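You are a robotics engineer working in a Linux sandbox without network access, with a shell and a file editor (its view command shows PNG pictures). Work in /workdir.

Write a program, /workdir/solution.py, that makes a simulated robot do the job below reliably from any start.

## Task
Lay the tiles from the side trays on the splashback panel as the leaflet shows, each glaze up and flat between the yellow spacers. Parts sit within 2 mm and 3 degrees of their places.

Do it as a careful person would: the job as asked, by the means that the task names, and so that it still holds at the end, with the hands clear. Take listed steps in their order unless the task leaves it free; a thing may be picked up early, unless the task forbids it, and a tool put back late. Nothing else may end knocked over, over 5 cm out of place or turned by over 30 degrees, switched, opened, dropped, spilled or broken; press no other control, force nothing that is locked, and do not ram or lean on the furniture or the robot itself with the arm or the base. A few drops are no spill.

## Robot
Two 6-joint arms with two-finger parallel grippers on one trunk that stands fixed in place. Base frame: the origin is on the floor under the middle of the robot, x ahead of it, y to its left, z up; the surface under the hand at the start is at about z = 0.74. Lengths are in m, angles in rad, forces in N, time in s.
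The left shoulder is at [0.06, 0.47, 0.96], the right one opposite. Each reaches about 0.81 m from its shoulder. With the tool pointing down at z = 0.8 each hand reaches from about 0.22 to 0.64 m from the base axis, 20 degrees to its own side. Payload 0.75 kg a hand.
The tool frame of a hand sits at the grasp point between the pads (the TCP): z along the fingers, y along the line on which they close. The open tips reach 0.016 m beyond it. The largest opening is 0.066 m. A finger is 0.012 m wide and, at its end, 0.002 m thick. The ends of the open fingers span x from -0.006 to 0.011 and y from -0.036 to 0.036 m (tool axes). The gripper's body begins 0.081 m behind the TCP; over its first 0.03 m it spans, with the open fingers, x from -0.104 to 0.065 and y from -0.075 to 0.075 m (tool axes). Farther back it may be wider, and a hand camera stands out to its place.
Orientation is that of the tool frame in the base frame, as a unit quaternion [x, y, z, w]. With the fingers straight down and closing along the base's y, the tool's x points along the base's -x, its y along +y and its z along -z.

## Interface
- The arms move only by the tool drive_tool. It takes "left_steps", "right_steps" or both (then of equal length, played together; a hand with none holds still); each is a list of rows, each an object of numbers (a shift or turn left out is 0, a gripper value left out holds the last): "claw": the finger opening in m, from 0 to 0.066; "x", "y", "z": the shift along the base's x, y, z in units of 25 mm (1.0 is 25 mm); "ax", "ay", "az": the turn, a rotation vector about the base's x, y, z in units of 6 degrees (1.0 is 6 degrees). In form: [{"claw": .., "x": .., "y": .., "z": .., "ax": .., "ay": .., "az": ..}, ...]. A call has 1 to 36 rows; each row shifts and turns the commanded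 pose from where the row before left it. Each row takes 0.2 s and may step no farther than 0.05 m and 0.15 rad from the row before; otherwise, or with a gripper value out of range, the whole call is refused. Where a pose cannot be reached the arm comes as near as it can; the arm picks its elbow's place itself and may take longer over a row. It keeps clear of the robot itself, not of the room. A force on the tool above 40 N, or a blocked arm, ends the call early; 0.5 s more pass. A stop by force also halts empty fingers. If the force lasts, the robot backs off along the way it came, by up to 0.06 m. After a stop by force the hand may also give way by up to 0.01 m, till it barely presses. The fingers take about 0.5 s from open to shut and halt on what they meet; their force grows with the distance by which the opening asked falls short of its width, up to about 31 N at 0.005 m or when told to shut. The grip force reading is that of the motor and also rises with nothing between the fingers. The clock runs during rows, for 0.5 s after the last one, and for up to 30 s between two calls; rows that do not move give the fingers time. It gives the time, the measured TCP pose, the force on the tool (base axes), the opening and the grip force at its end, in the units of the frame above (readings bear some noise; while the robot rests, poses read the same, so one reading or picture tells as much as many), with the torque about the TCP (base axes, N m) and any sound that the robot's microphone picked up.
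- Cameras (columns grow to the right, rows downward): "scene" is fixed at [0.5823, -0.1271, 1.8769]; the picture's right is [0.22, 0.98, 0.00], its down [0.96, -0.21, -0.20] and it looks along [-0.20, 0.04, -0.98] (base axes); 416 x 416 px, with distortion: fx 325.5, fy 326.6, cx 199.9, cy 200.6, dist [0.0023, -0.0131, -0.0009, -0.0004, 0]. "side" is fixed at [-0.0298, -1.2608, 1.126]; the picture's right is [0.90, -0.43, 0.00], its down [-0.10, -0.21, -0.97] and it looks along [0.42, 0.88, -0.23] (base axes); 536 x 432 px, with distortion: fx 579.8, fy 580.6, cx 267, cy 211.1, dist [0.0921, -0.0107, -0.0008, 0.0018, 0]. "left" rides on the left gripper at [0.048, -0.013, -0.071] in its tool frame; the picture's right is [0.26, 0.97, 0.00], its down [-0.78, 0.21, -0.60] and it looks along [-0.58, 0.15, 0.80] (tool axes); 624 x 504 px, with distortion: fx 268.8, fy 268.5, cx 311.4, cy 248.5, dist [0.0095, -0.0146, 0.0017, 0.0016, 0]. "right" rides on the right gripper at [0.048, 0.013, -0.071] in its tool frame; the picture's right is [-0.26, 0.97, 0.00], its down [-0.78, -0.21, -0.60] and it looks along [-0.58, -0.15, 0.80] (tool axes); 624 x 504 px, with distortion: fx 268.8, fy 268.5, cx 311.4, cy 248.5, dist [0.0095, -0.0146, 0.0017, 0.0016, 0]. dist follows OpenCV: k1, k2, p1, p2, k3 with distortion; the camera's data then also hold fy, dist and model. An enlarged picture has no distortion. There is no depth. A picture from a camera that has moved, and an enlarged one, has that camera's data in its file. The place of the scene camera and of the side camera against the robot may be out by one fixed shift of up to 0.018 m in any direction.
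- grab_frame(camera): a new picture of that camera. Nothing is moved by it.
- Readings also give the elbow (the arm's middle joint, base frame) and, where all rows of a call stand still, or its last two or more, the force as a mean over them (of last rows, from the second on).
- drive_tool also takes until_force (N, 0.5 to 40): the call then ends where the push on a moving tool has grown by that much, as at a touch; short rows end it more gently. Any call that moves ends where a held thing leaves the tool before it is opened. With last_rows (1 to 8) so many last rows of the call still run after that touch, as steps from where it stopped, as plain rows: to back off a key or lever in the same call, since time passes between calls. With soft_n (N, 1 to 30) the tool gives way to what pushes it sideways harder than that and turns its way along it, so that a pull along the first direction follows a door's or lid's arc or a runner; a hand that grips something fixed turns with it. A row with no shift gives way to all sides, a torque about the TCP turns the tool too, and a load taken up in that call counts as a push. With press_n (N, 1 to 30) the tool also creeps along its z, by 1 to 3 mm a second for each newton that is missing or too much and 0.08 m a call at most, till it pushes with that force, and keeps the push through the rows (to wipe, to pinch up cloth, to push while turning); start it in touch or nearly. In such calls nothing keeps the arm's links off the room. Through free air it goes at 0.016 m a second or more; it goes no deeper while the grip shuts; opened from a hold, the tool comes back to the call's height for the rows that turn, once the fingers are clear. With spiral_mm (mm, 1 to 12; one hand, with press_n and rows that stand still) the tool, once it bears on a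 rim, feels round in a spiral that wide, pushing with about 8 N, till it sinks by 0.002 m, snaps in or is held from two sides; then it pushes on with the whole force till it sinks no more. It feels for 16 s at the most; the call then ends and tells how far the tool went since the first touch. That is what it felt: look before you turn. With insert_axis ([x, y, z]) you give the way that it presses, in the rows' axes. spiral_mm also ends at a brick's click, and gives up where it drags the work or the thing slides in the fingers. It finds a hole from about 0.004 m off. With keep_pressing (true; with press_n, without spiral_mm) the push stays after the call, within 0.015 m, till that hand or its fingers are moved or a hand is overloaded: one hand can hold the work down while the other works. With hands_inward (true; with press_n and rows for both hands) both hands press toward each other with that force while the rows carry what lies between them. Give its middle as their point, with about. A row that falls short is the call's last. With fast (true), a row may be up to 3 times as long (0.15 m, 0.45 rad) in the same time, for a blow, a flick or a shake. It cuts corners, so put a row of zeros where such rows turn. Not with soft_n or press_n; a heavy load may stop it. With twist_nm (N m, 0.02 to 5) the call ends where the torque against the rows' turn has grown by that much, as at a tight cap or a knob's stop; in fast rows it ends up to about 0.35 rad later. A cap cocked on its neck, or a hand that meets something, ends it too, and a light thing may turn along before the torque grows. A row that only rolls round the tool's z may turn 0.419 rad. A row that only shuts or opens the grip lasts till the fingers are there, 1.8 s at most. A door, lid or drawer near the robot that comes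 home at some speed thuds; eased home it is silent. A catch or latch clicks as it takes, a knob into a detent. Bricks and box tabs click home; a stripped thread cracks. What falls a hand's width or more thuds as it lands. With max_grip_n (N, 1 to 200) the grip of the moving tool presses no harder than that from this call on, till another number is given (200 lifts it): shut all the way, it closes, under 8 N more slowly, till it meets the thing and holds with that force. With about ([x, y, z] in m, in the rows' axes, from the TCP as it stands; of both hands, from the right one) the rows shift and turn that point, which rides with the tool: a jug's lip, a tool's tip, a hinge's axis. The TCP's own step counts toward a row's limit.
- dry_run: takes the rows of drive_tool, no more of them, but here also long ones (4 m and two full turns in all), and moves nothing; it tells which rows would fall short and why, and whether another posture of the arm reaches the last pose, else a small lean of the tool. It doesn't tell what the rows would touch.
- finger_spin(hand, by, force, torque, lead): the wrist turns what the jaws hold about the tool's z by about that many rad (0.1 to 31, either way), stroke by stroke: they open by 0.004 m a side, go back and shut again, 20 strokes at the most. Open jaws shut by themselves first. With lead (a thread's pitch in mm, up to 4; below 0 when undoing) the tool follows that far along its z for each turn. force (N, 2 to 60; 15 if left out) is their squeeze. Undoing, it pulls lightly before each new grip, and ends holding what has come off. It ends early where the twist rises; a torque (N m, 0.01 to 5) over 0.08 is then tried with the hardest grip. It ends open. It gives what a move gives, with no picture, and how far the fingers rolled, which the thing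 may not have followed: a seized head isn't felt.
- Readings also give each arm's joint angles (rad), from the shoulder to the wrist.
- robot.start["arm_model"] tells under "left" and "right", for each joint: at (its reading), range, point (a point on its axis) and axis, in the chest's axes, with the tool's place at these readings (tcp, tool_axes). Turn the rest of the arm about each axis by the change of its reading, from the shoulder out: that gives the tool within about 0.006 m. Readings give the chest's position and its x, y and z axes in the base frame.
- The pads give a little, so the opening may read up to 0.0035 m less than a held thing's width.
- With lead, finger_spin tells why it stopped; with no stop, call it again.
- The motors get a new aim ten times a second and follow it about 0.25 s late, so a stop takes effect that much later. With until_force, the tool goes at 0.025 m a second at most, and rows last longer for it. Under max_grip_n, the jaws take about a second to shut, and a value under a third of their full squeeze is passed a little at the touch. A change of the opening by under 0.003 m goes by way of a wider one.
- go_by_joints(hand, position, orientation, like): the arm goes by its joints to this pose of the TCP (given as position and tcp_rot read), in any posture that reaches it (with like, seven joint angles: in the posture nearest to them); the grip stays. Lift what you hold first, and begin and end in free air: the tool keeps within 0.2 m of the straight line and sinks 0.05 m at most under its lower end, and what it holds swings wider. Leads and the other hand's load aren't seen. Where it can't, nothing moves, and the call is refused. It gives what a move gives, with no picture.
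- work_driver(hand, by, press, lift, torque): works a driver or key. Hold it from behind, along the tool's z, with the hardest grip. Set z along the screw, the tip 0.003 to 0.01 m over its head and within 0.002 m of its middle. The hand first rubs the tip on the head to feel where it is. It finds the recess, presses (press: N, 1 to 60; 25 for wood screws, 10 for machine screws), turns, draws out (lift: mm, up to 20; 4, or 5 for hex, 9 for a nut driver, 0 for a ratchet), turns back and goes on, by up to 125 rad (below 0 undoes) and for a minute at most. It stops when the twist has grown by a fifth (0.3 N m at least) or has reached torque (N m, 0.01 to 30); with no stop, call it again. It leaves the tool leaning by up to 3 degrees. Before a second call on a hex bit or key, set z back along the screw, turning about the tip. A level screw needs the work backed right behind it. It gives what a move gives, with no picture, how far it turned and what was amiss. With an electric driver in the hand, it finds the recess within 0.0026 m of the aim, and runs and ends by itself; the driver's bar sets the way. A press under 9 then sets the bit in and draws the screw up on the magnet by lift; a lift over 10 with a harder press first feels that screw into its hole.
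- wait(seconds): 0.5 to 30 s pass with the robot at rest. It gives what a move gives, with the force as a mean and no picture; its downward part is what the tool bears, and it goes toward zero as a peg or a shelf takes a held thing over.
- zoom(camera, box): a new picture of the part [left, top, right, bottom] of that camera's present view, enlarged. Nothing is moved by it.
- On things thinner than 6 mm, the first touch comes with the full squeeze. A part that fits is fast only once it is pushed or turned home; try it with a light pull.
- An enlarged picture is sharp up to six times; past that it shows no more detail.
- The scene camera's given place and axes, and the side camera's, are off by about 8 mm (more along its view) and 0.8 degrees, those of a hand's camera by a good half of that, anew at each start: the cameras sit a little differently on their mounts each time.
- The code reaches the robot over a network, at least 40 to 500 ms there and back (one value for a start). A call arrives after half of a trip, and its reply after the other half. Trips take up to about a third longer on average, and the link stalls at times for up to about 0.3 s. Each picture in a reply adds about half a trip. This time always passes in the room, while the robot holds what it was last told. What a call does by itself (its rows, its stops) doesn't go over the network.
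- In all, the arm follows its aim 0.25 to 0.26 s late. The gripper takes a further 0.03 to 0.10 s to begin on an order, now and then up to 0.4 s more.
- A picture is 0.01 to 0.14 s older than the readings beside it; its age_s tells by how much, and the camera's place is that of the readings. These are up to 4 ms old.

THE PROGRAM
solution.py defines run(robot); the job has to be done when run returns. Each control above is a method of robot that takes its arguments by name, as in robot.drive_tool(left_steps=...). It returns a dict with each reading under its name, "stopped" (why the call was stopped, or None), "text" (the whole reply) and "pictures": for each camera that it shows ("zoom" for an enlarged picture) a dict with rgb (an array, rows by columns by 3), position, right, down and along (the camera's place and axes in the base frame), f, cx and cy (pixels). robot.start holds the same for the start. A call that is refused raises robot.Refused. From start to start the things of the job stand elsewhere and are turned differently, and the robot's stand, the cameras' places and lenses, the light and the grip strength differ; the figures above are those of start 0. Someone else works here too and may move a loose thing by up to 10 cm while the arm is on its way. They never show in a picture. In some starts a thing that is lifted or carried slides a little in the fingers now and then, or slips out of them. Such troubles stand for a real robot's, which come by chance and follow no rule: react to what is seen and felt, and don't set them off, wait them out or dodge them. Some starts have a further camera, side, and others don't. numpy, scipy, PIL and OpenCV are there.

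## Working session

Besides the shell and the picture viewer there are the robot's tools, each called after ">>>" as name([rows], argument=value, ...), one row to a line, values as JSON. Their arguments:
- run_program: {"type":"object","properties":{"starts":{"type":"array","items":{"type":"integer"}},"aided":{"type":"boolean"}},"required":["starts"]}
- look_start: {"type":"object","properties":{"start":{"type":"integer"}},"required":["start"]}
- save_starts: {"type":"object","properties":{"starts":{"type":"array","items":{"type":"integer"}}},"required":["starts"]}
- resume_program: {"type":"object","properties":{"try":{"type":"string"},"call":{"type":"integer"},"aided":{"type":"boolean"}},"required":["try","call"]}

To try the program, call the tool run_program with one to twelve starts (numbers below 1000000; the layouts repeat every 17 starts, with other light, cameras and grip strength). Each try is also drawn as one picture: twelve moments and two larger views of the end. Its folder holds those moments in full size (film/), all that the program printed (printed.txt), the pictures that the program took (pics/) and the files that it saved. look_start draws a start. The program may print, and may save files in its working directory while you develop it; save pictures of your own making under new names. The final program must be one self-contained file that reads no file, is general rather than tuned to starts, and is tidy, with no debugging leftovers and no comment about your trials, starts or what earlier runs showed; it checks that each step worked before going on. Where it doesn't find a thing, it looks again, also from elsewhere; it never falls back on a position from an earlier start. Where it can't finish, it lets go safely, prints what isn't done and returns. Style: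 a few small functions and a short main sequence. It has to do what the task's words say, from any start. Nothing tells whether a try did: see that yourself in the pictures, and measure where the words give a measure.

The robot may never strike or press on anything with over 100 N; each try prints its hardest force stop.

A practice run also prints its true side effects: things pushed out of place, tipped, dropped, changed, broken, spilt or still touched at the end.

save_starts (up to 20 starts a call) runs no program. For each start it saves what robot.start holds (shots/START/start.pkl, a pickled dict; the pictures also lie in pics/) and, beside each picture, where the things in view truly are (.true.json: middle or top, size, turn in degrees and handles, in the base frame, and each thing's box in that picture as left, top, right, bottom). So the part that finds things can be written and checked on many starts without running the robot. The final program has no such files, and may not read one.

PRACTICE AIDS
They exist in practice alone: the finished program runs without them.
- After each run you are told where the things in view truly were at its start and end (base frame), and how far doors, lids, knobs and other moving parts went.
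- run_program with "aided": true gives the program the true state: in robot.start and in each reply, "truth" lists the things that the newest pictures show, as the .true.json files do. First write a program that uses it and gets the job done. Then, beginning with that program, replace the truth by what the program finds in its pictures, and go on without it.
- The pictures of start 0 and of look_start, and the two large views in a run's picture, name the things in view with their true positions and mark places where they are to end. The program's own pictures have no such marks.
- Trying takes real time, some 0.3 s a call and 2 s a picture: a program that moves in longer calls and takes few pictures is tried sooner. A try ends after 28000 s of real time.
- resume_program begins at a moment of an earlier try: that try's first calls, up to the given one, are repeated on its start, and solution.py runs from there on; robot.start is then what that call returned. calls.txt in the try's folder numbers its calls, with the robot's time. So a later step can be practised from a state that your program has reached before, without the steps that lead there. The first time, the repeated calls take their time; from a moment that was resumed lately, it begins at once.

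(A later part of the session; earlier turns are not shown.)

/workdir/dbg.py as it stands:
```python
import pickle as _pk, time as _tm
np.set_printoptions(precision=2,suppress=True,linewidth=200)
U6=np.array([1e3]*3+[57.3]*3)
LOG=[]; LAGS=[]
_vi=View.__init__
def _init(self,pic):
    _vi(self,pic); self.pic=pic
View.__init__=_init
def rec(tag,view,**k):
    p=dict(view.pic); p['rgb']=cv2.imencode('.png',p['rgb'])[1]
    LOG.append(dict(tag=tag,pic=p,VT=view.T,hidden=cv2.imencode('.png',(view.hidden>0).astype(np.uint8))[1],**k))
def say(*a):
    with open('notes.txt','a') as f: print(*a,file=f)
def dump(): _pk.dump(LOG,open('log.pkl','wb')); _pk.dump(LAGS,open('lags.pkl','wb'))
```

```bash
cd /workdir && ls && wc -l src/*.py dbg.py && cat mk.sh && cat src/a_base.py src/b_view.py
```

```text
__pycache__
a.py
ctx.sh
dbg.py
dev.py
e1.py
e2.py
e3.py
e3lib.py
e4.py
e5.py
fing.py
geo.py
ix.py
m.py
mk.sh
mont.py
mounts.pkl
old_tiles.py
pics
runs
sh2.py
shots
show.py
solution.py
src
start0
t1.py
t2.py
t3.py
t4.py
t5.py
t6.py
t_fing.py
t_fit.py
t_geo.py
t_geo2.py
t_panel.py
t_pitch.py
t_prof.py
t_tiles.py
t_z.py
tr.py
v
x0.py
x1.py
   64 src/a_base.py
  118 src/b_view.py
  141 src/c_panel.py
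  152 src/d_tiles.py
  250 src/e_arm.py
  104 src/f_site.py
  104 src/g_plan.py
  258 src/h_job.py
   14 dbg.py
 1205 total
#!/bin/bash
cd /workdir; cat src/[a-y]_*.py dbg.py $@ > solution.py; python3 -m py_compile solution.py
"""Lays the tiles of the two side trays on the splashback panel, row by row as the leaflet shows."""
import itertools

import cv2
import numpy as np
from scipy.spatial.transform import Rotation

MM = 0.001
DEG = np.pi / 180
TABLE_Z, TRAY_Z, BED_Z = 0.740, 0.744, 0.761
HALF, THICK, BEVEL, GLAZE = 24 * MM, 10 * MM, 1 * MM, 3 * MM
PITCH = 51.5 * MM
# A spacer's bar: half length, half width, half width of its ridge, height of shoulder and ridge.
BAR = np.array([10, 1.22, 0.35, 2.8, 5.0]) * MM
TIP_Z = 16 * MM
SPACERS = np.array([[i * PITCH, j * PITCH, 0] for i in range(4) for j in range(7)])


# ---------------------------------------------------------------- poses

def rot(v):
    return cv2.Rodrigues(np.asarray(v, float))[0]


def rvec(R):
    return Rotation.from_matrix(R).as_rotvec()


def pose(p=(0, 0, 0), R=np.eye(3)):
    T = np.eye(4)
    T[:3, :3], T[:3, 3] = R, p
    return T


def flat(x, y, z, yaw=0.0):
    return pose((x, y, z), rot([0, 0, yaw]))


def inv(T):
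    return pose(-T[:3, :3].T @ T[:3, 3], T[:3, :3].T)


def apply(T, X):
    return np.asarray(X) @ T[:3, :3].T + T[:3, 3]


def twist(T):
    return np.r_[T[:3, 3], rvec(T[:3, :3])]


def untwist(v):
    return pose(v[:3], rot(v[3:]))


def raised(T, dz):
    return pose((0, 0, dz)) @ T


def yaw_of(T):
    return np.arctan2(T[1, 0] - T[0, 1], T[0, 0] + T[1, 1])


def norm(v):
    return np.linalg.norm(v, axis=-1)


# ---------------------------------------------------------------- pictures

class View:
    """A picture with its lens; T is the camera's place as given with it."""

    def __init__(self, pic):
        self.rgb = pic["rgb"].astype(np.float32)
        self.size = np.array(self.rgb.shape[1::-1])
        self.f = np.array([pic["f"], pic.get("fy", pic["f"])])
        self.c = np.array([pic["cx"], pic["cy"]])
        self.dist = pic.get("dist")
        u, _, vt = np.linalg.svd(np.c_[pic["right"], pic["down"], pic["along"]])
        self.T = pose(pic["position"], u @ vt)
        self.yellow = (self.rgb[..., 0] + self.rgb[..., 1]) / 2 - self.rgb[..., 2]
        self.tones = np.dstack([self.rgb.mean(2), 2.5 * (self.rgb[..., 0] - self.rgb[..., 2])])
        self.hidden = np.zeros(self.rgb.shape[:2], np.float32)
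        self.spacer_mask = cv2.dilate(self.yellow_mask().astype(np.float32), np.ones((7, 7)))

    def px(self, T, X):
        """Pixels of the points X of a thing whose pose in the camera's frame is T."""
        C = apply(T, X)
        p = C[..., :2] / np.maximum(C[..., 2:], 2 * MM)
        if self.dist is not None:
            k1, k2, p1, p2, k3 = self.dist
            x, y = np.clip(p[..., 0], -2, 2), np.clip(p[..., 1], -2, 2)
            r = np.minimum(x * x + y * y, 2.5)
            p = p * (1 + r * (k1 + r * (k2 + r * k3)))[..., None] + np.stack(
                [2 * p1 * x * y + p2 * (r + 2 * x * x), p1 * (r + 2 * y * y) + 2 * p2 * x * y], -1)
        return p * self.f + self.c

    def on_plane(self, T, uv, z):
        """Where the rays of these pixels meet the level z of a thing at T."""
        C = inv(T)
        ray = np.c_[(uv - self.c) / self.f, np.ones(len(uv))] @ C[:3, :3].T
        return C[:3, 3] + ray * ((z - C[2, 3]) / np.minimum(ray[:, 2], -0.02))[:, None]

    def sees(self, uv, margin=3):
        inside = ((uv > margin) & (uv < self.size - 1 - margin)).all(-1)
        return inside & (sample(self.hidden, uv) < 0.01)

    def yellow_mask(self):
        grey = np.percentile(self.yellow, 30)
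        red, green = self.rgb[..., 0], self.rgb[..., 1]
        return (self.yellow - grey > 25 + 0.22 * green) & (red > 0.85 * green) & (red < 1.5 * green)


def sample(img, uv):
    """The picture's values at pixels uv of any shape."""
    pts = np.clip(uv, -1e4, 1e4).reshape(-1, 2).astype(np.float32)
    count = len(pts)
    pts = np.pad(pts, ((0, 1024 - count % 1024), (0, 0))).reshape(-1, 1024, 2)
    out = cv2.remap(img, pts, None, cv2.INTER_LINEAR, borderMode=cv2.BORDER_REPLICATE)
    return out.reshape((-1,) + img.shape[2:])[:count].reshape(uv.shape[:-1] + img.shape[2:])


def depth_inside(poly, uv):
    """How far the pixels lie inside a convex polygon (below 0 outside)."""
    d = np.roll(poly, -1, 0) - poly
    n = np.c_[-d[:, 1], d[:, 0]] / np.maximum(norm(d), 1e-9)[:, None]
    return ((uv[:, None] - poly) * n).sum(-1).min(1)


def hull_of(uv):
    return cv2.convexHull(uv.astype(np.float32), returnPoints=False)[:, 0]


def edge_points(view, T, segments, spacing):
    """Points along 3D segments, their segment numbers, and the picture's normals there."""
    segments = np.asarray(segments).reshape(-1, 2, 3)
    ends = view.px(T, segments)
    d = ends[:, 1] - ends[:, 0]
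    count = np.minimum(norm(d) // spacing, 60).astype(int)
    k = np.repeat(np.arange(len(segments)), count)
    t = (np.arange(len(k)) - np.repeat(np.cumsum(count) - count, count) + 0.7) / (count[k] + 0.4)
    X = segments[k, 0] + t[:, None] * (segments[k, 1] - segments[k, 0])
    return X, k, np.c_[d[k, 1], -d[k, 0]] / np.maximum(norm(d[k]), 1e-9)[:, None]


def slopes(img, uv, n, reach, along=1.5):
    """Offsets along the normals, and the picture's slope at each of them."""
    s = np.arange(-reach - 1.5, reach + 1.6, 0.5)
    pts = uv[:, None] + s[:, None] * n[:, None]
    side = along * np.c_[-n[:, 1], n[:, 0]][:, None]
    profile = (sample(img, pts) + sample(img, pts + side) + sample(img, pts - side)) / 3
    return s[2:-2], profile[:, 4:] - profile[:, :-4]


def peaks(s, strength):
    """Offset and height of the best peak in each row, with a preference for the nearer."""
    mid = strength[:, 1:-1]
    top = (mid >= strength[:, :-2]) & (mid > strength[:, 2:])
    i = (mid * top * (1 - 0.5 * (s[1:-1] / s[-1]) ** 2)).argmax(1)
    row = np.arange(len(i))
    a, b, c = (strength[row, i + k] for k in range(3))
    shift = 0.25 * (a - c) / np.minimum(a - 2 * b + c, -1e-6)
    return s[i + 1] + np.clip(shift, -0.25, 0.25), b * top[row, i]


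def jacobian(view, T, X, n):
    """How the points X move along the picture's normals n as their thing shifts and turns."""
    uv = view.px(T, X)
    return np.stack([((view.px(T @ untwist(e), X) - uv) * n).sum(1) / 1e-5 for e in np.eye(6) * 1e-5], 1)


def align(view, T, X, n, goal, weight, scale, prior, sigma):
    """Shifts the pose till the points X fall on their goals, measured along n; returns pose and misses."""
    for _ in range(5):
        miss, J = ((goal - view.px(T, X)) * n).sum(1), jacobian(view, T, X, n)
        w = weight / (1 + (miss / scale) ** 2) ** 2 / (2 * np.maximum(scale, 1.0)) ** 2
        H = (J.T * w) @ J + np.diag(1 / sigma ** 2)
        T = T @ untwist(np.linalg.solve(H, J.T @ (w * miss) + twist(inv(T) @ prior) / sigma ** 2))
    return T, ((goal - view.px(T, X)) * n).sum(1)


def spread(shift, turn):
    return np.r_[np.ones(3) * shift * MM, np.ones(3) * turn * DEG]
```

```bash
cd /workdir && cat src/c_panel.py src/d_tiles.py
```

```text
# ---------------------------------------------------------------- the panel

def cell_pose(cell):
    """A laid tile's place in the panel's frame; rows count from the near edge, columns from the right."""
    return pose(((cell[0] + 0.5) * PITCH, (cell[1] + 0.5) * PITCH, 0))


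def spacer_bars():
    length, width, ridge, shoulder, height = BAR
    bar = np.array([[a * length, b * w, z] for w, z in ((width, 0), (width, shoulder), (ridge, height))
                    for a in (-1, 1) for b in (-1, 1)])
    return bar, bar[:, [1, 0, 2]]


def behind_tiles(T, X, tiles, margin=0.8 * MM):
    """Which of the points X a tile hides from the camera; T and the tiles' poses share a frame."""
    hidden = np.zeros(len(X), bool)
    low, high = np.array([-HALF, -HALF, 0]) - margin, np.array([HALF, HALF, THICK]) + margin
    for tile in tiles:
        P, eye = apply(inv(tile), X), inv(T @ tile)[:3, 3]
        d = eye - P
        d[abs(d) < 1e-9] = 1e-9
        a, b = (low - P) / d, (high - P) / d
        enter, leave = np.minimum(a, b).max(1), np.maximum(a, b).min(1)
        hidden |= (leave > np.maximum(enter, 0)) & (enter < 1)
    return hidden


def spacer_outline(view, T, tiles, origin):
    """Visible points on the spacers' outlines, with normals and spacer numbers."""
    parts = [(np.zeros((0, 3)), np.zeros((0, 2)), np.zeros(0, int))]
    centres = view.px(T, SPACERS - origin)
    near = (apply(T, SPACERS - origin)[:, 2] > 0.025) & (abs(centres - view.size / 2) < view.size / 2 + 30).all(1)
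    for number in np.flatnonzero(near):
        bars = [bar + SPACERS[number] - origin for bar in spacer_bars()]
        uvs = [view.px(T, bar) for bar in bars]
        hulls = [hull_of(uv) for uv in uvs]
        for a, b in ((0, 1), (1, 0)):
            pairs = [(i, j) for i, j in zip(hulls[a], np.roll(hulls[a], -1)) if max(i, j) > 3]
            X, _, n = edge_points(view, T, bars[a][np.array(pairs)], 3.0)
            keep = depth_inside(uvs[b][hulls[b]], view.px(T, X)) < -2.5
            parts.append((X[keep], n[keep], np.full(keep.sum(), number)))
    X, n, number = (np.concatenate(part) for part in zip(*parts))
    keep = view.sees(view.px(T, X)) & ~behind_tiles(T, X, [pose(-origin) @ tile for tile in tiles])
    return X[keep], n[keep], number[keep]


def spacer_marks(view, T, tiles, origin, reach):
    """Points on the spacers' outlines with their normals, the edges found for them, weights and spacer numbers."""
    X, n, number = spacer_outline(view, T, tiles, origin)
    uv = view.px(T, X)
    s, slope = slopes(view.yellow, uv, n, reach, 1.0)
    offset, height = peaks(s, -slope)
    return X, n, uv + offset[:, None] * n, np.clip((height - 12) / 25, 0, 1), number


def joint_marks(view, T, laid, tiles, origin, reach):
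    """The same for the edges of the nearest laid tiles, which weigh less for the play that tiles have."""
    marks = []
    for tile in sorted(laid, key=lambda tile: norm(tile[:3, 3] - origin - [0.02, 0, 0]))[:8]:
        others = [inv(tile) @ other for other in tiles if 0 < norm(other[:3, 3] - tile[:3, 3]) < 0.15]
        edges = tile_edges(view, T @ pose(-origin) @ tile, others, reach)
        if edges is not None:
            X, (offset, strength) = apply(tile, edges[0]) - origin, peaks(*edges[2:])
            marks.append((X, edges[1], view.px(T, X) + offset[:, None] * edges[1], strength ** 2 / 4, np.full(len(X), -1)))
    return marks


def fit_panel(view, T, laid, others, origin):
    """Refines the panel's pose in the camera's frame; returns it and the share of edges that were found."""
    T = prior = T @ pose(origin)
    tiles = list(laid) + list(others)
    for reach in (18, 9, 4, 2.5, 2):
        marks = [spacer_marks(view, T, tiles, origin, reach)]
        if len(marks[0][0]) < 12:
            return T @ pose(-origin), 0.0
        if reach < 9:
            marks += joint_marks(view, T, laid, tiles, origin, reach + 3)
        X, n, goal, weight, number = (np.concatenate(part) for part in zip(*marks))
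        scale = np.where(number < 0, 2.5, max(reach / 2.5, 0.7))
        T, miss = align(view, T, X, n, goal, weight, scale, prior, spread(10, 1.2))
    spacers, joints = (abs(miss) < 1.2) & (weight > 0.2), (abs(miss) < 3) & (weight > 0.02)
    shares = [spacers[number >= 0].mean()] + ([joints[number < 0].mean()] if (number < 0).sum() > 60 else [])
    view.shares = np.array(shares + [(number >= 0).sum()])  #DBG
    return T @ pose(-origin), np.mean(shares)


def yellow_blobs(view, T):
    """Middles of the spacer-sized yellow patches, in the frame of a level thing at T."""
    mask = cv2.morphologyEx(view.yellow_mask().astype(np.uint8), cv2.MORPH_CLOSE, np.ones((3, 3)))
    _, _, stats, middles = cv2.connectedComponentsWithStats(mask)
    X = view.on_plane(T, middles[1:], 3 * MM)
    extent = stats[1:, 2:4].max(1) * apply(T, X)[:, 2] / view.f[0]
    keep = (extent > 2.5 * MM) & (extent < 40 * MM) & (stats[1:, 4] >= 4)
    return X[keep], middles[1:][keep]


def find_panel(view):
    """The panel's pose in the base frame, from the spacers in a picture of the scene camera; or None."""
    blobs = yellow_blobs(view, inv(view.T) @ pose((0, 0, BED_Z)))[0] @ [1, 1j, 0]
    steps = (blobs[:, None] - blobs).ravel()
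    steps = steps[abs(abs(steps) - PITCH) < 5 * MM]
    if len(steps) < 20:
        return None
    grid = SPACERS @ [1, 1j, 0]
    turned = grid * np.exp(1j * np.angle((steps ** 4).sum()) / 4)
    origins = (blobs[:, None] - turned).ravel()
    gaps = abs(origins[:, None, None] + turned[:, None] - blobs)
    best = gaps[np.minimum(gaps.min(2), 12 * MM).sum(1).argmin()]
    found = best.min(1) < 8 * MM
    rows, columns = found.reshape(4, 7).sum(1), found.reshape(4, 7).sum(0)
    if found.sum() < 16 or min(rows[0], rows[-1]) < 2 or min(columns[0], columns[-1]) < 1:
        return None
    a, b = grid[found], blobs[best.argmin(1)[found]]
    yaw = np.angle(((b - b.mean()) * np.conj(a - a.mean())).sum())
    origin = b.mean() - a.mean() * np.exp(1j * yaw)
    return flat(origin.real, origin.imag, BED_Z, yaw)


def match_spacers(view, T, tiles, origin, limit):
    """Coarse pose of the panel: the shift, up to limit, and then the pose that put the spacers on yellow patches."""
    blobs, uv = yellow_blobs(view, T)
    tops = SPACERS + [0, 0, 3 * MM]
    shown = view.sees(view.px(T, tops), 5) & ~behind_tiles(T, tops + [0, 0, 2 * MM], tiles, 0)
    shifts = (blobs[:, None] - tops[shown]).reshape(-1, 3)
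    shifts = shifts[norm(shifts) < limit]
    if not len(shifts):
        return T
    gaps = norm(blobs[:, None] - tops - shifts[:, None, None]).min(2)
    cost = np.minimum(gaps, 18 * MM).sum(1) + 0.2 * norm(shifts)
    T = prior = T @ pose(shifts[cost.argmin()] + origin)
    for gate in (16 * MM, 10 * MM, 7 * MM):
        gaps = norm(view.on_plane(T, uv, 3 * MM)[:, None] - (tops - origin))
        keep = gaps.min(1) < gate
        X = np.repeat(tops[gaps.argmin(1)[keep]] - origin, 2, 0)
        n = np.tile(np.eye(2), (keep.sum(), 1))
        scale = 0.4 * gate * view.f[0] / norm(T[:3, 3])
        T, _ = align(view, T, X, n, np.repeat(uv[keep], 2, 0), 40.0, scale, prior, spread(10, 3))
    return T @ pose(-origin)


# ---------------------------------------------------------------- tiles

def ring(half, z):
    return np.array([[1, 1, 0], [-1, 1, 0], [-1, -1, 0], [1, -1, 0]]) * half + [0, 0, z]


BODY = np.r_[ring(HALF, 0), ring(HALF, THICK - BEVEL), ring(HALF - BEVEL, THICK)]
TOP_EDGE, FOOT_EDGE, GLAZE_EDGE = range(3)


def tile_outline(view, T, others=()):
    """Visible points on a tile's outline and on the lower border of its glaze, with normals, kinds and edge numbers."""
    hull = hull_of(view.px(T, BODY))
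    pairs = np.c_[hull, np.roll(hull, -1)]
    segments = np.where((pairs.min(1) < 4)[:, None, None], np.minimum(BODY, [1, 1, THICK - GLAZE])[pairs], BODY[pairs])
    kinds = [FOOT_EDGE if pair.min() < 4 else TOP_EDGE for pair in pairs]
    glaze, eye = ring(HALF, THICK - GLAZE), inv(T)[:3, 3]
    for a, b in zip(np.roll(glaze, -1, 0), glaze):
        if eye @ ((a + b) * [1, 1, 0]) / (2 * HALF) > HALF + 0.06 * norm(eye):
            segments = np.r_[segments, [[a, b]]]
            kinds.append(GLAZE_EDGE)
    X, k, n = edge_points(view, T, segments, 4.0)
    kind, uv = np.array(kinds)[k], view.px(T, X)
    away = np.where((kind == GLAZE_EDGE)[:, None], view.px(T, X - [0, 0, MM]) - uv, n)
    n = n * np.sign((away * n).sum(1))[:, None]
    keep = view.sees(uv) & ~behind_tiles(T, X, others, -0.3 * MM)
    keep &= (kind == TOP_EDGE) | (sample(view.spacer_mask, uv) == 0)
    return X[keep], n[keep], kind[keep], k[keep]


def tile_edges(view, T, others, reach):
    """Outline points, normals, offsets along them and how much each offset looks like that edge (0 to 1)."""
    X, n, kind, edge = tile_outline(view, T, others)
    if len(X) < 25:
        return None
    s, slope = slopes(view.tones, view.px(T, X), n, reach)
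    order = np.arange(len(X))
    near = (edge[:, None] == edge) & (abs(order[:, None] - order) <= 3)
    slope = np.tensordot(near / near.sum(1, keepdims=True), slope, 1)
    strength = np.maximum(np.choose(kind[:, None], [norm(slope), -slope[..., 1], slope[..., 1]]), 0)
    return X, n, s, strength ** 1.5 / (strength ** 1.5 + 14 ** 1.5)


def search_tile(view, T, others, sigma, reach):
    """The pose near T on which most edges agree, out of many that are drawn through a few of them and then improved."""
    edges = tile_edges(view, T, others, reach)
    if edges is None:
        return T
    X, n, s, strength = edges
    J, dice, points = jacobian(view, T, X, n) * sigma, np.random.default_rng(0), np.arange(len(X))
    strength = strength * ((strength >= np.roll(strength, 1, 1)) & (strength > np.roll(strength, -1, 1)))
    odds, moves = np.cumsum(strength ** 3 + 1e-9, 1), [np.zeros((1, 6))]
    for count in (2, 3, 4, 5, 6, 8):
        rows = dice.integers(len(X), size=(400, count))
        offsets = s[(odds[rows] < dice.random(rows.shape + (1,)) * odds[rows, -1:]).sum(2)]
        Jt = J[rows].transpose(0, 2, 1)
        moves.append(np.linalg.solve(Jt @ J[rows] + np.eye(6), Jt @ offsets[..., None])[..., 0])
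    moves = np.concatenate(moves)
    for width, keep in ((8, 500), (6, 200), (4, 60), (3, 20), (2, 1)):
        steps = np.arange(-width, width + 1)
        windows = np.lib.stride_tricks.sliding_window_view(np.pad(strength, ((0, 0), (width, width))), len(steps), 1)
        windows = windows * (1 - 0.7 * (steps / width) ** 2)
        columns = np.clip(np.rint((moves @ J.T - s[0]) * 2).astype(int), 0, len(s) - 1)
        weights = windows.max(2)[points, columns]
        best = np.argsort(0.012 * (moves ** 2).sum(1) - weights.mean(1))[:keep]
        offsets = (s + steps[windows.argmax(2)] / 2)[points, columns[best]]
        Jt = J.T * weights[best, None] ** 2 / width
        moves = np.linalg.solve(Jt @ J + np.eye(6), Jt @ offsets[..., None])[..., 0]
    return T @ untwist(moves[0] * sigma)


def fit_tile(view, T, others=(), sigma=spread(3, 2), reach=28):
    """Refines a tile's pose in the camera's frame; returns it and the share of its edges that were found."""
    prior, T = T, search_tile(view, T, others, sigma, reach)
    for reach in (4, 2.5, 2):
        edges = tile_edges(view, T, others, reach)
        if edges is None:
            return prior, 0.0
        X, n, s, strength = edges
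        offset, weight = peaks(s, strength)
        goal = view.px(T, X) + offset[:, None] * n
        T, miss = align(view, T, X, n, goal, weight ** 2, reach / 2.5, prior, sigma)
    view.tile_last = X, n, goal, weight, miss
    return T, ((abs(miss) < 1.2) & (weight > 0.25)).mean()


def square_scores(image, known, step):
    """For a picture from above: how well each pixel fits as the middle of a tile's top, and at which turn."""
    size, half = len(image), HALF / step
    smooth = cv2.GaussianBlur(image, (0, 0), 0.8)
    gx, gy = cv2.Sobel(smooth, -1, 1, 0), cv2.Sobel(smooth, -1, 0, 1)
    level = 12 + 0.25 * cv2.blur(smooth.max(2), (5, 5))
    length, middle = int(1.7 * half) | 1, ((size - 1) / 2,) * 2
    best, turns = np.zeros((2, size, size), np.float32)
    for degrees in range(0, 90, 3):
        c, s = np.cos(degrees * DEG), np.sin(degrees * DEG)
        across = [np.abs(g).max(2) / 4 for g in (float(c) * gx + float(s) * gy, float(c) * gy - float(s) * gx)]
        turn = cv2.getRotationMatrix2D(middle, degrees, 1)
        seen = cv2.warpAffine(known, turn, (size, size))
        sides, insides = [], []
        for axis, box in enumerate([(1, length), (length, 1)]):
            edge = np.maximum(across[axis] - 2 * across[1 - axis], 0)
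            edge = cv2.warpAffine(edge / (edge + 0.4 * level), turn, (size, size)) * seen
            line = (cv2.blur(edge, box) + 0.02) / (cv2.blur(seen, box) + 0.1)
            sides += [np.roll(line, sign * round(half), 1 - axis) for sign in (-1, 1)]
            insides.append(cv2.blur(edge, (length - 4, length - 4)))
        score = np.prod(sides, 0) ** 0.25 - 1.5 * np.maximum(*insides)
        score = cv2.warpAffine(score, turn, (size, size), flags=cv2.WARP_INVERSE_MAP | cv2.INTER_LINEAR)
        turns[score > best] = degrees * DEG
        best = np.maximum(best, score)
    return best, turns


def find_squares(view, T, radius, least=0.3, step=MM):
    """Poses of the level tiles that lie within the radius of a place T, in that place's frame, the clearest first."""
    count = round((radius + 1.5 * HALF) / step)
    y, x = np.mgrid[-count:count + 1, -count:count + 1] * step
    X = np.stack([x, y, np.full_like(x, THICK)], -1)
    uv = view.px(T, X)
    known = cv2.erode((view.sees(uv) & (apply(T, X)[..., 2] > 0.02)).astype(np.float32), np.ones((3, 3)))
    score, turns = square_scores(sample(view.rgb, uv), known, step)
    score[np.hypot(x, y) > radius] = 0
    found = []
    while score.max() > least:
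        at = np.unravel_index(score.argmax(), score.shape)
        found.append((flat(x[at], y[at], 0, turns[at]), score[at]))
        score[np.hypot(x - x[at], y - y[at]) < 1.6 * HALF] = 0
    return found


def hunt_tile(view, guess, others, tilts):
    """The tile near a level guess that fits best, trying these tilts; returns its pose and the share of edges found."""
    slants = {(0, 0)} | {(tilt * x, tilt * y) for tilt in tilts for x, y in ((1, 0), (-1, 0), (0, 1), (0, -1))}
    tries = []
    for slant, z in itertools.product(np.array(sorted(slants)), (-5 * MM, 5 * MM) if tilts else (-7 * MM, 0, 7 * MM)):
        plane = guess @ pose((0, 0, z + HALF * np.sin(norm(slant))), rot([*slant, 0]))
        tries += [(score, plane @ flat(*T[:3, 3], (yaw_of(T) + np.pi / 4) % (np.pi / 2) - np.pi / 4))
                  for T, score in find_squares(view, plane, 0.03, 0.15, 1.5 * MM)[:1]]
    starts = [guess] + [T for _, T in sorted(tries, key=lambda t: -t[0])[:6]]
    sigma = spread(4, 5 if tilts else 3)
    fitted = [fit_tile(view, T, [inv(T) @ other for other in others], sigma, 18) for T in starts]
    return max(fitted, key=lambda f: f[1] - 0.05 * norm(f[0][:3, 3] - guess[:3, 3]) / 0.02)


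def glaze_of(view, T):
    """The median colour of a tile's top, or None where too little of it shows."""
    grid = np.linspace(-0.8, 0.8, 9) * HALF
    uv = view.px(T, [[x, y, THICK] for x in grid for y in grid])
    seen = view.sees(uv)
    return np.median(sample(view.rgb, uv[seen]), 0) if seen.sum() > 20 else None
```

```bash
cd /workdir && cat src/e_arm.py src/f_site.py
```

```text
# ---------------------------------------------------------------- the arms

SHOULDER = np.array([0.06, 0.47, 0.96])
UPPER_ARM, FOREARM, HAND = 0.3059, 0.300, 0.1997
# Joints: waist, upper arm from the vertical, elbow's bend, forearm's roll, wrist's bend, tool's roll.
LOWEST = np.array([-1.7, -0.9, 0.15, -1.7, 0.3, -2.9])
HIGHEST = np.array([1.7, 1.408, 2.6, 1.7, 2.15, 2.9])
SLACK, BACK_OFF = np.array([[1.5, 19, 3, 3, 3, 3], [4, 21, 9, 9, 9, 9]]) * 1e-3
SAG = np.array([0, 0.024, 0, 0, 0, 0])
CLOSE_VIEW, FINGER_VIEW = [104, 30, 520, 366], [156, 90, 468, 342]


class Trouble(Exception):
    """A step did not work out."""


def tool_turn(yaw, lean):
    """Fingers down, closing across the direction yaw and leaning out along it."""
    return rot([0, 0, yaw]) @ rot([0, np.pi - lean, 0])


def finger_lines(width):
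    """The outlines of both fingers as the hand's camera sees them, in the tool frame."""
    line = np.array([[12.3, 19.3, -24], [4.3, 1.5, 16], [4.3, 0, 16], [-5.7, 0, 16], [-23.1, 4.8, -34]]) * MM
    line[:, 1] += width / 2 + 0.1 * MM
    return line[::-1], line * [1, -1, 1]


def fit_fingers(views, widths, T):
    """The tool's pose in the camera's frame, from pictures of the fingers, and the share of edges found."""
    def outline(view, width):
        lines = [np.stack([line[:-1], line[1:]], 1) for line in finger_lines(width)]
        X, _, n = edge_points(view, T, lines, 4.0)
        return X[X[:, 2] > -5 * MM], n[X[:, 2] > -5 * MM]

    steps = np.arange(-18, 18.1, 1.5) * MM
    shifts, score = np.array(list(itertools.product(steps, repeat=3))), 0
    for view, width in zip(views, widths):
        X, n = (part[::3] for part in outline(view, width))
        light = np.minimum(cv2.GaussianBlur(view.rgb[..., 1], (0, 0), 2), np.percentile(view.rgb[..., 1], 50))
        uv = view.px(T, X + shifts[:, None])
        score = score + (sample(light, uv + 5 * n) - sample(light, uv - 5 * n)).mean(1)
    T = prior = T @ pose(shifts[score.argmax()])
    for reach in (12, 6, 3, 2):
        parts = []
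        for view, width in zip(views, widths):
            X, n = outline(view, width)
            uv = view.px(T, X)
            offset, height = peaks(*slopes(view.rgb[..., 1], uv, n, reach))
            parts.append((X, n, uv + offset[:, None] * n, np.clip((height - 8) / 25, 0, 1) * view.sees(uv)))
        X, n, goal, weight = (np.concatenate(part) for part in zip(*parts))
        T, miss = align(views[0], T, X, n, goal, weight, max(reach / 2.5, 0.8), prior, spread(5, 1))
    return T, ((abs(miss) < 1) & (weight > 0.1)).mean()


class Arm:
    """One arm. Its joints come to rest short of their aims, and its camera tells where they really put the tool."""

    def __init__(self, robot, name):
        self.robot, self.name, self.side = robot, name, 1 if name == "left" else -1
        self.shoulder = SHOULDER * [1, self.side, 1]
        self.reading = robot.start
        self.mount = inv(self.read_pose()) @ View(robot.start["pictures"][name]).T
        self.aim = self.q
        self.parked = self.exact = False
        self.way, self.lags, self.errors = np.ones(6), [SAG], np.zeros(9)
        self.fixes, self.recent = [], []
        self.held = self.colour = None

    def read_pose(self):
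        turn = Rotation.from_quat(self.reading[self.name + "_tcp_rot"]).as_matrix()
        return pose(self.reading[self.name + "_position"], turn)

    @property
    def q(self):
        return self.inverse(self.read_pose())

    @property
    def width(self):
        return self.reading[self.name + "_width"]

    def forward(self, q):
        """The tool's pose at these joint angles, and how it moves with each of them."""
        R, p, joints = np.eye(3), self.shoulder, []
        for angle, axis, length in zip(q, (2, 1, 1, 2, 1, 2), (0, UPPER_ARM, FOREARM, 0, HAND, 0)):
            joints.append((R[:, axis], p))
            R = R @ rot(np.eye(3)[axis] * angle)
            p = p + R[:, 2] * length
        axes, points = np.array(joints).transpose(1, 0, 2)
        return pose(p, R), np.c_[np.cross(axes, p - points), axes].T

    def inverse(self, T):
        """Joint angles for a pose; out of reach, those of the arm stretched toward it."""
        x, y, z = T[:3, 3] - HAND * T[:3, 2] - self.shoulder
        bend = np.arccos(np.clip((x * x + y * y + z * z - UPPER_ARM ** 2 - FOREARM ** 2) / (2 * UPPER_ARM * FOREARM), -1, 1))
        waist = np.arctan2(y, x)
        upper = np.arctan2(np.hypot(x, y), z) - np.arctan2(FOREARM * np.sin(bend), UPPER_ARM + FOREARM * np.cos(bend))
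        M = (rot([0, 0, waist]) @ rot([0, upper + bend, 0])).T @ T[:3, :3]
        return np.array([waist, upper, bend, np.arctan2(M[1, 2], M[0, 2]), np.arccos(np.clip(M[2, 2], -1, 1)),
                         np.arctan2(M[2, 1], -M[2, 0])])

    def solve(self, T):
        """The joint angles that will be read when the tool really is at T."""
        return self.inverse(pose(-self.errors[6:]) @ T) - self.errors[:6]

    def true_pose(self):
        return pose(self.errors[6:]) @ self.forward(self.q + self.errors[:6])[0]

    def room(self, T):
        """How far the joints stay from their limits at T; below 0 if it is out of reach."""
        q = self.solve(T)
        return min((q - LOWEST).min(), (HIGHEST - q).min())

    def tune(self, around):
        """Fits joint offsets and a shift to the places where the tool was seen, above all those near these angles."""
        sigma = np.r_[0.02, 0.03, 0.03, 0.05, 0.05, 0.05, np.ones(3) * 10 * MM]
        for _ in range(3):
            H, g = np.diag(1 / sigma ** 2), -self.errors / sigma ** 2
            for i, (q, seen) in enumerate(self.recent + self.fixes):
                T, J = self.forward(q + self.errors[:6])
                J = np.c_[J, np.eye(6, 3)]
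                miss = np.r_[seen[:3, 3] - T[:3, 3] - self.errors[6:], rvec(seen[:3, :3] @ T[:3, :3].T)]
                w = 1 / (spread(5, 1.5) * ((0.04 if i < len(self.recent) else 0.5) + norm(q - around))) ** 2
                H, g = H + (J.T * w) @ J, g + J.T @ (w * miss)
            self.errors = self.errors + np.linalg.solve(H, g)

    def learn(self, thing, seen):
        """Takes in that a thing of known pose shows at the pose 'seen' in the camera's frame."""
        self.recent.append((self.q, thing @ inv(seen) @ inv(self.mount)))
        self.tune(self.q)

    def drive(self, aims, claw=None, **options):
        """Moves through these joint angles, one row or more for each."""
        rows, last, self.parked = [], self.forward(self.aim)[0], False
        for aim in np.clip(aims, LOWEST - 0.1, HIGHEST + 0.008):
            T = self.forward(aim)[0]
            step = np.r_[(T[:3, 3] - last[:3, 3]) / 0.025, rvec(T[:3, :3] @ last[:3, :3].T) / (6 * DEG)]
            count = int(max(norm(step[:3]) / 1.9, norm(step[3:]) / 1.4)) + 1
            row = dict(zip(("x", "y", "z", "ax", "ay", "az"), (step / count).tolist()))
            rows += [row if claw is None else dict(row, claw=float(claw))] * count
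            last, self.aim = T, aim
        for first in range(0, len(rows), 36):
            self.reading = self.robot.drive_tool(**{self.name + "_steps": rows[first:first + 36]}, **options)
            if self.reading["stopped"]:
                self.aim, self.exact = self.q, False
                raise Trouble("the %s arm stopped: %s" % (self.name, self.reading["stopped"]))

    def jump(self, T):
        """Goes by the joints to a pose in free air, which also makes the commanded pose known."""
        self.reading = self.robot.go_by_joints(
            hand=self.name, position=T[:3, 3].tolist(), orientation=Rotation.from_matrix(T[:3, :3]).as_quat().tolist(),
            like=list(self.reading[self.name + "_joint angles"]))
        self.aim, self.exact = self.inverse(T), True

    def park(self):
        """Goes up and aside, out of the way of the other arm and of the scene camera."""
        if self.parked:
            return
        aside = pose((0.22, 0.74 * self.side, 1.0), tool_turn(45 * DEG * self.side, 0))
        self.lift(np.clip((0.83 if self.exact else 0.87) - self.true_pose()[2, 3], 0.01, 0.11))
        self.travel(aside) if self.exact else self.jump(aside)
        self.parked = True

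    def holds(self):
        return 0.043 < self.width < 0.0495 and self.reading[self.name + "_gripper_force"] > 8

    def route(self, start, goal):
        """Poses from start to goal, the wrist on a straight line and the tool no lower than that between its ends."""
        turn = rvec(goal[:3, :3] @ start[:3, :3].T)
        a, b = (apply(T, [0, 0, -HAND]) for T in (start, goal))
        count = int(max(norm(goal[:3, 3] - start[:3, 3]) / 0.035, norm(b - a) / 0.035, norm(turn) / 0.12)) + 1
        path = []
        for t in np.linspace(0, 1, count + 1)[1:]:
            T = pose(a + t * (b - a), rot(t * turn) @ start[:3, :3]) @ pose((0, 0, HAND))
            T[2, 3] = start[2, 3] + t * (goal[2, 3] - start[2, 3])
            path.append(T)
        return path

    def aim_at(self, q, way):
        """What to ask for so that the joints, moving that way, come to rest at q."""
        return q - np.mean(self.lags, 0) + way * SLACK

    def descend(self, goal, rise, lead=(), claw=None):
        """Comes down to the goal so that each joint takes up its slack from the same side each time; returns the miss."""
        q, above = self.solve(goal), self.solve(raised(goal, rise))
        self.way = np.where(abs(q - above) > 0.08 * rise, np.sign(q - above), self.way)
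        back = self.aim_at(above, 0) - self.way * BACK_OFF
        down = [self.aim_at(above + t * (q - above), self.way) for t in (0, 0.5, 1, 1, 1)]
        self.drive([*lead, back, back, *down], claw)
        LAGS.append((self.name, len(lead), q, self.way, self.aim, self.q, rise, self.width, self.reading[self.name + "_force"]))  #DBG
        self.lags.append(np.clip(self.q - self.aim + self.way * SLACK, SAG - 0.02, SAG + 0.02))
        return (self.true_pose() - goal)[:3, 3]

    def settle(self, goal, tries=1, rise=7 * MM):
        """Comes down to the goal, and does so again while the joints stick short of it or slide past it."""
        for _ in range(tries):
            if abs(self.descend(goal, rise)).max() < 1.3 * MM:
                return

    def travel(self, goal, claw=None):
        """Goes across to a pose above the work."""
        hub = pose((0.42, 0.32 * self.side, 0.9), tool_turn(0, 0))
        above = raised(goal, 5 * MM)
        path = self.route(self.true_pose(), above)
        if min(map(self.room, path[:-1] or path)) < -0.03:
            path = self.route(self.true_pose(), hub) + self.route(hub, above)
        start = [self.solve(T) for T in path]
        for fix in self.recent[-1:]:
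            self.fixes = [old for old in self.fixes if norm(old[0] - fix[0]) > 0.2] + [fix]
        self.recent, self.lags = [], [SAG]
        self.tune(self.solve(goal))
        change = self.solve(above) - start[-1]
        lead = [self.aim_at(q + change * (i + 1) / len(start), -np.eye(6)[1]) for i, q in enumerate(start)]
        self.descend(goal, 5 * MM, lead, claw)

    def lift(self, height):
        """Goes straight up."""
        path = [self.solve(raised(self.true_pose(), z)) for z in (0, min(height, 8 * MM), min(height, 20 * MM), height)]
        way = np.where(abs(path[-1] - path[0]) > 0.08 * height, np.sign(path[-1] - path[0]), self.way)
        self.drive([self.aim_at(q, way) for q in path])

    def grip(self, claw, **options):
        self.drive([self.aim] * 2, claw, **options)

    def look(self, box=CLOSE_VIEW):
        """A picture of the hand's camera, with the fingers masked and the camera where it is believed to be."""
        reply = self.robot.zoom(camera=self.name, box=box) if box else self.robot.grab_frame(camera=self.name)
        view = View(reply["pictures"]["zoom" if box else self.name])
        view.T = self.true_pose() @ self.mount
        for line in finger_lines(self.width):
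            uv = view.px(inv(self.mount), line)
            uv[[0, -1]] += 4 * (uv[[0, -1]] - uv[[1, -2]])
            cv2.fillPoly(view.hidden, [uv.round().astype(np.int32)], 1)
        view.hidden = cv2.dilate(view.hidden, np.ones((9, 9)))
        return view

    def calibrate(self):
        """Finds how the camera sits on the hand from the outlines of the fingers; tells whether that worked."""
        views, widths = [], []
        for claw in (0.03, 0.06):
            self.drive([self.aim] * 4, claw)
            views.append(self.look(FINGER_VIEW))
            views[-1].hidden[:] = 0
            widths.append(self.width)
        T, share = fit_fingers(views, widths, inv(self.mount))
        if share > 0.7:
            self.mount = inv(T)
        return share > 0.7


# ---------------------------------------------------------------- the site

def in_square(T, X, margin=0.0):
    return abs(apply(inv(T), X)[..., :2]).max(-1) < HALF + margin


def apart(a, b):
    return norm(a[:2, 3] - b[:2, 3])


class Tile:
    """A loose tile. One that is stray has left its place in the tray, and is examined before it is gripped."""

    def __init__(self, place, colour, stray=False):
        self.place, self.shown, self.colour, self.stray = place, place, colour, stray
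        self.examined = self.sure = False
        self.failed = []


class Site:
    """What is known of the panel and the tiles."""

    def __init__(self, robot):
        self.robot, self.panel, self.loose, self.shown = robot, None, [], {}
        self.laid = {(r, c) for r in range(5) for c in range(8) if r > 2 or c > 5}
        self.colours, self.fresh = {}, False

    def laid_poses(self):
        return [cell_pose(cell) for cell in self.laid]

    def obstacles(self, but=None):
        return [self.panel @ T for T in self.laid_poses()] + [t.place for t in self.loose if t is not but]

    def over_panel(self, X, margin=0.0):
        middle = np.array([2.5, 4]) * PITCH
        return (abs(apply(inv(self.panel), X)[..., :2] - middle) < middle + 0.015 + margin).all(-1)

    def overview(self, middle, radius):
        """An enlarged picture of the scene camera around a point."""
        whole = View(self.robot.start["pictures"]["scene"])
        half = min(whole.f[0] * radius / apply(inv(whole.T), middle)[2], whole.size.min() / 2)
        uv = np.clip(whole.px(inv(whole.T), middle), half, whole.size - half)
        box = [int(a) for a in np.r_[uv - half, uv + half]]
        return View(self.robot.zoom(camera="scene", box=box)["pictures"]["zoom"])

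    def locate_panel(self):
        for x, y, radius in ((0.52, -0.03, 0.27), (0.5, -0.06, 0.21), (0.52, 0, 0.36), (0.5, 0.1, 0.25), (0.5, -0.2, 0.25)):
            self.panel = find_panel(self.overview([x, y, BED_Z], radius))
            if self.panel is not None:
                return
        raise Trouble("the panel was not found")

    def squares(self):
        """All tiles that the scene camera shows, each with the colour that it seems to have."""
        middle = apply(self.panel, [2 * PITCH, 4 * PITCH, 0])
        found = []
        for x, y, radius in ((*middle[:2], 0.29), (0.54, middle[1] - 0.43, 0.31), (0.5, middle[1] + 0.41, 0.27)):
            view = self.overview([x, y, TRAY_Z], radius)
            table = np.median(view.rgb.reshape(-1, 3), 0)
            for place, score in find_squares(view, inv(view.T) @ flat(x, y, TRAY_Z), radius, step=1.5 * MM):
                place = flat(x, y, TRAY_Z) @ place
                top = view.px(inv(view.T) @ place, [[0, 0, THICK]])
                above = view.on_plane(inv(view.T), top, BED_Z + THICK)[0]
                if self.over_panel(above):
                    place[:3, 3] = above - [0, 0, THICK]
                if view.sees(view.px(inv(view.T) @ place, ring(HALF, THICK))).all():
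                    found.append((score, place, glaze_of(view, inv(view.T) @ place) / table.mean()))
            rec("survey", view, found=list(found))  #DBG
        tiles = []
        for score, place, glaze in sorted(found, key=lambda f: -f[0]):
            if all(apart(place, tile.place) > 0.03 for tile in tiles):
                colour = "blue" if glaze[2] > 1.25 * glaze[0] else "white" if glaze.mean() > 1.35 else "black"
                tiles.append(Tile(place, colour))
                tiles[-1].glaze, tiles[-1].score = glaze, score  #DBG
        return tiles

    def cell_under(self, place):
        """The cell that a tile seems to fill, if any."""
        T = inv(self.panel) @ place
        cell = tuple(int(i) for i in T[:2, 3] // PITCH)
        square = abs(np.sin(2 * yaw_of(T))) < 0.15 and apart(T, cell_pose(cell)) < 6 * MM
        return cell if square and 0 <= cell[0] < 5 and 0 <= cell[1] < 8 else None

    def survey(self):
        """Lists the loose tiles anew, keeping what was learnt of those that have not moved."""
        tiles, before, first = self.squares(), self.loose, not self.shown
        self.shown = {self.cell_under(t.place): t.colour for t in tiles}
        self.loose = [t for t in tiles if self.cell_under(t.place) not in self.laid]
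        for tile in self.loose:
            tile.stray = not first
            for old in before:
                if apart(tile.place, old.shown) < 8 * MM:
                    tile.colour, tile.sure, tile.failed = old.colour, old.sure, old.failed
                    tile.stray = old.stray or abs(np.sin(2 * yaw_of(inv(old.shown) @ tile.place))) > 0.25
        self.fresh = True
        say("survey", len(self.loose), " ".join("%s%s(%.2f %.2f %.2f)" % (t.colour[:3], "*%.3f,%.3f" % tuple(t.place[:2, 3]) * int(t.stray), t.score, t.glaze.mean(), t.glaze[2] / t.glaze[0]) for t in self.loose if first or t.stray), "unshown", [c for c in self.laid if c not in self.shown])  #DBG

    def free_spot(self):
        """A place on the table in front of the panel that both arms reach."""
        x = apply(self.panel, [0, 4 * PITCH, 0])[0] - 0.058
        spots = [flat(x, y, TABLE_Z) for y in (0, -0.04, 0.04, -0.08, 0.08)]
        return max(spots, key=lambda T: min([0.075] + [apart(T, t.place) for t in self.loose]))
```

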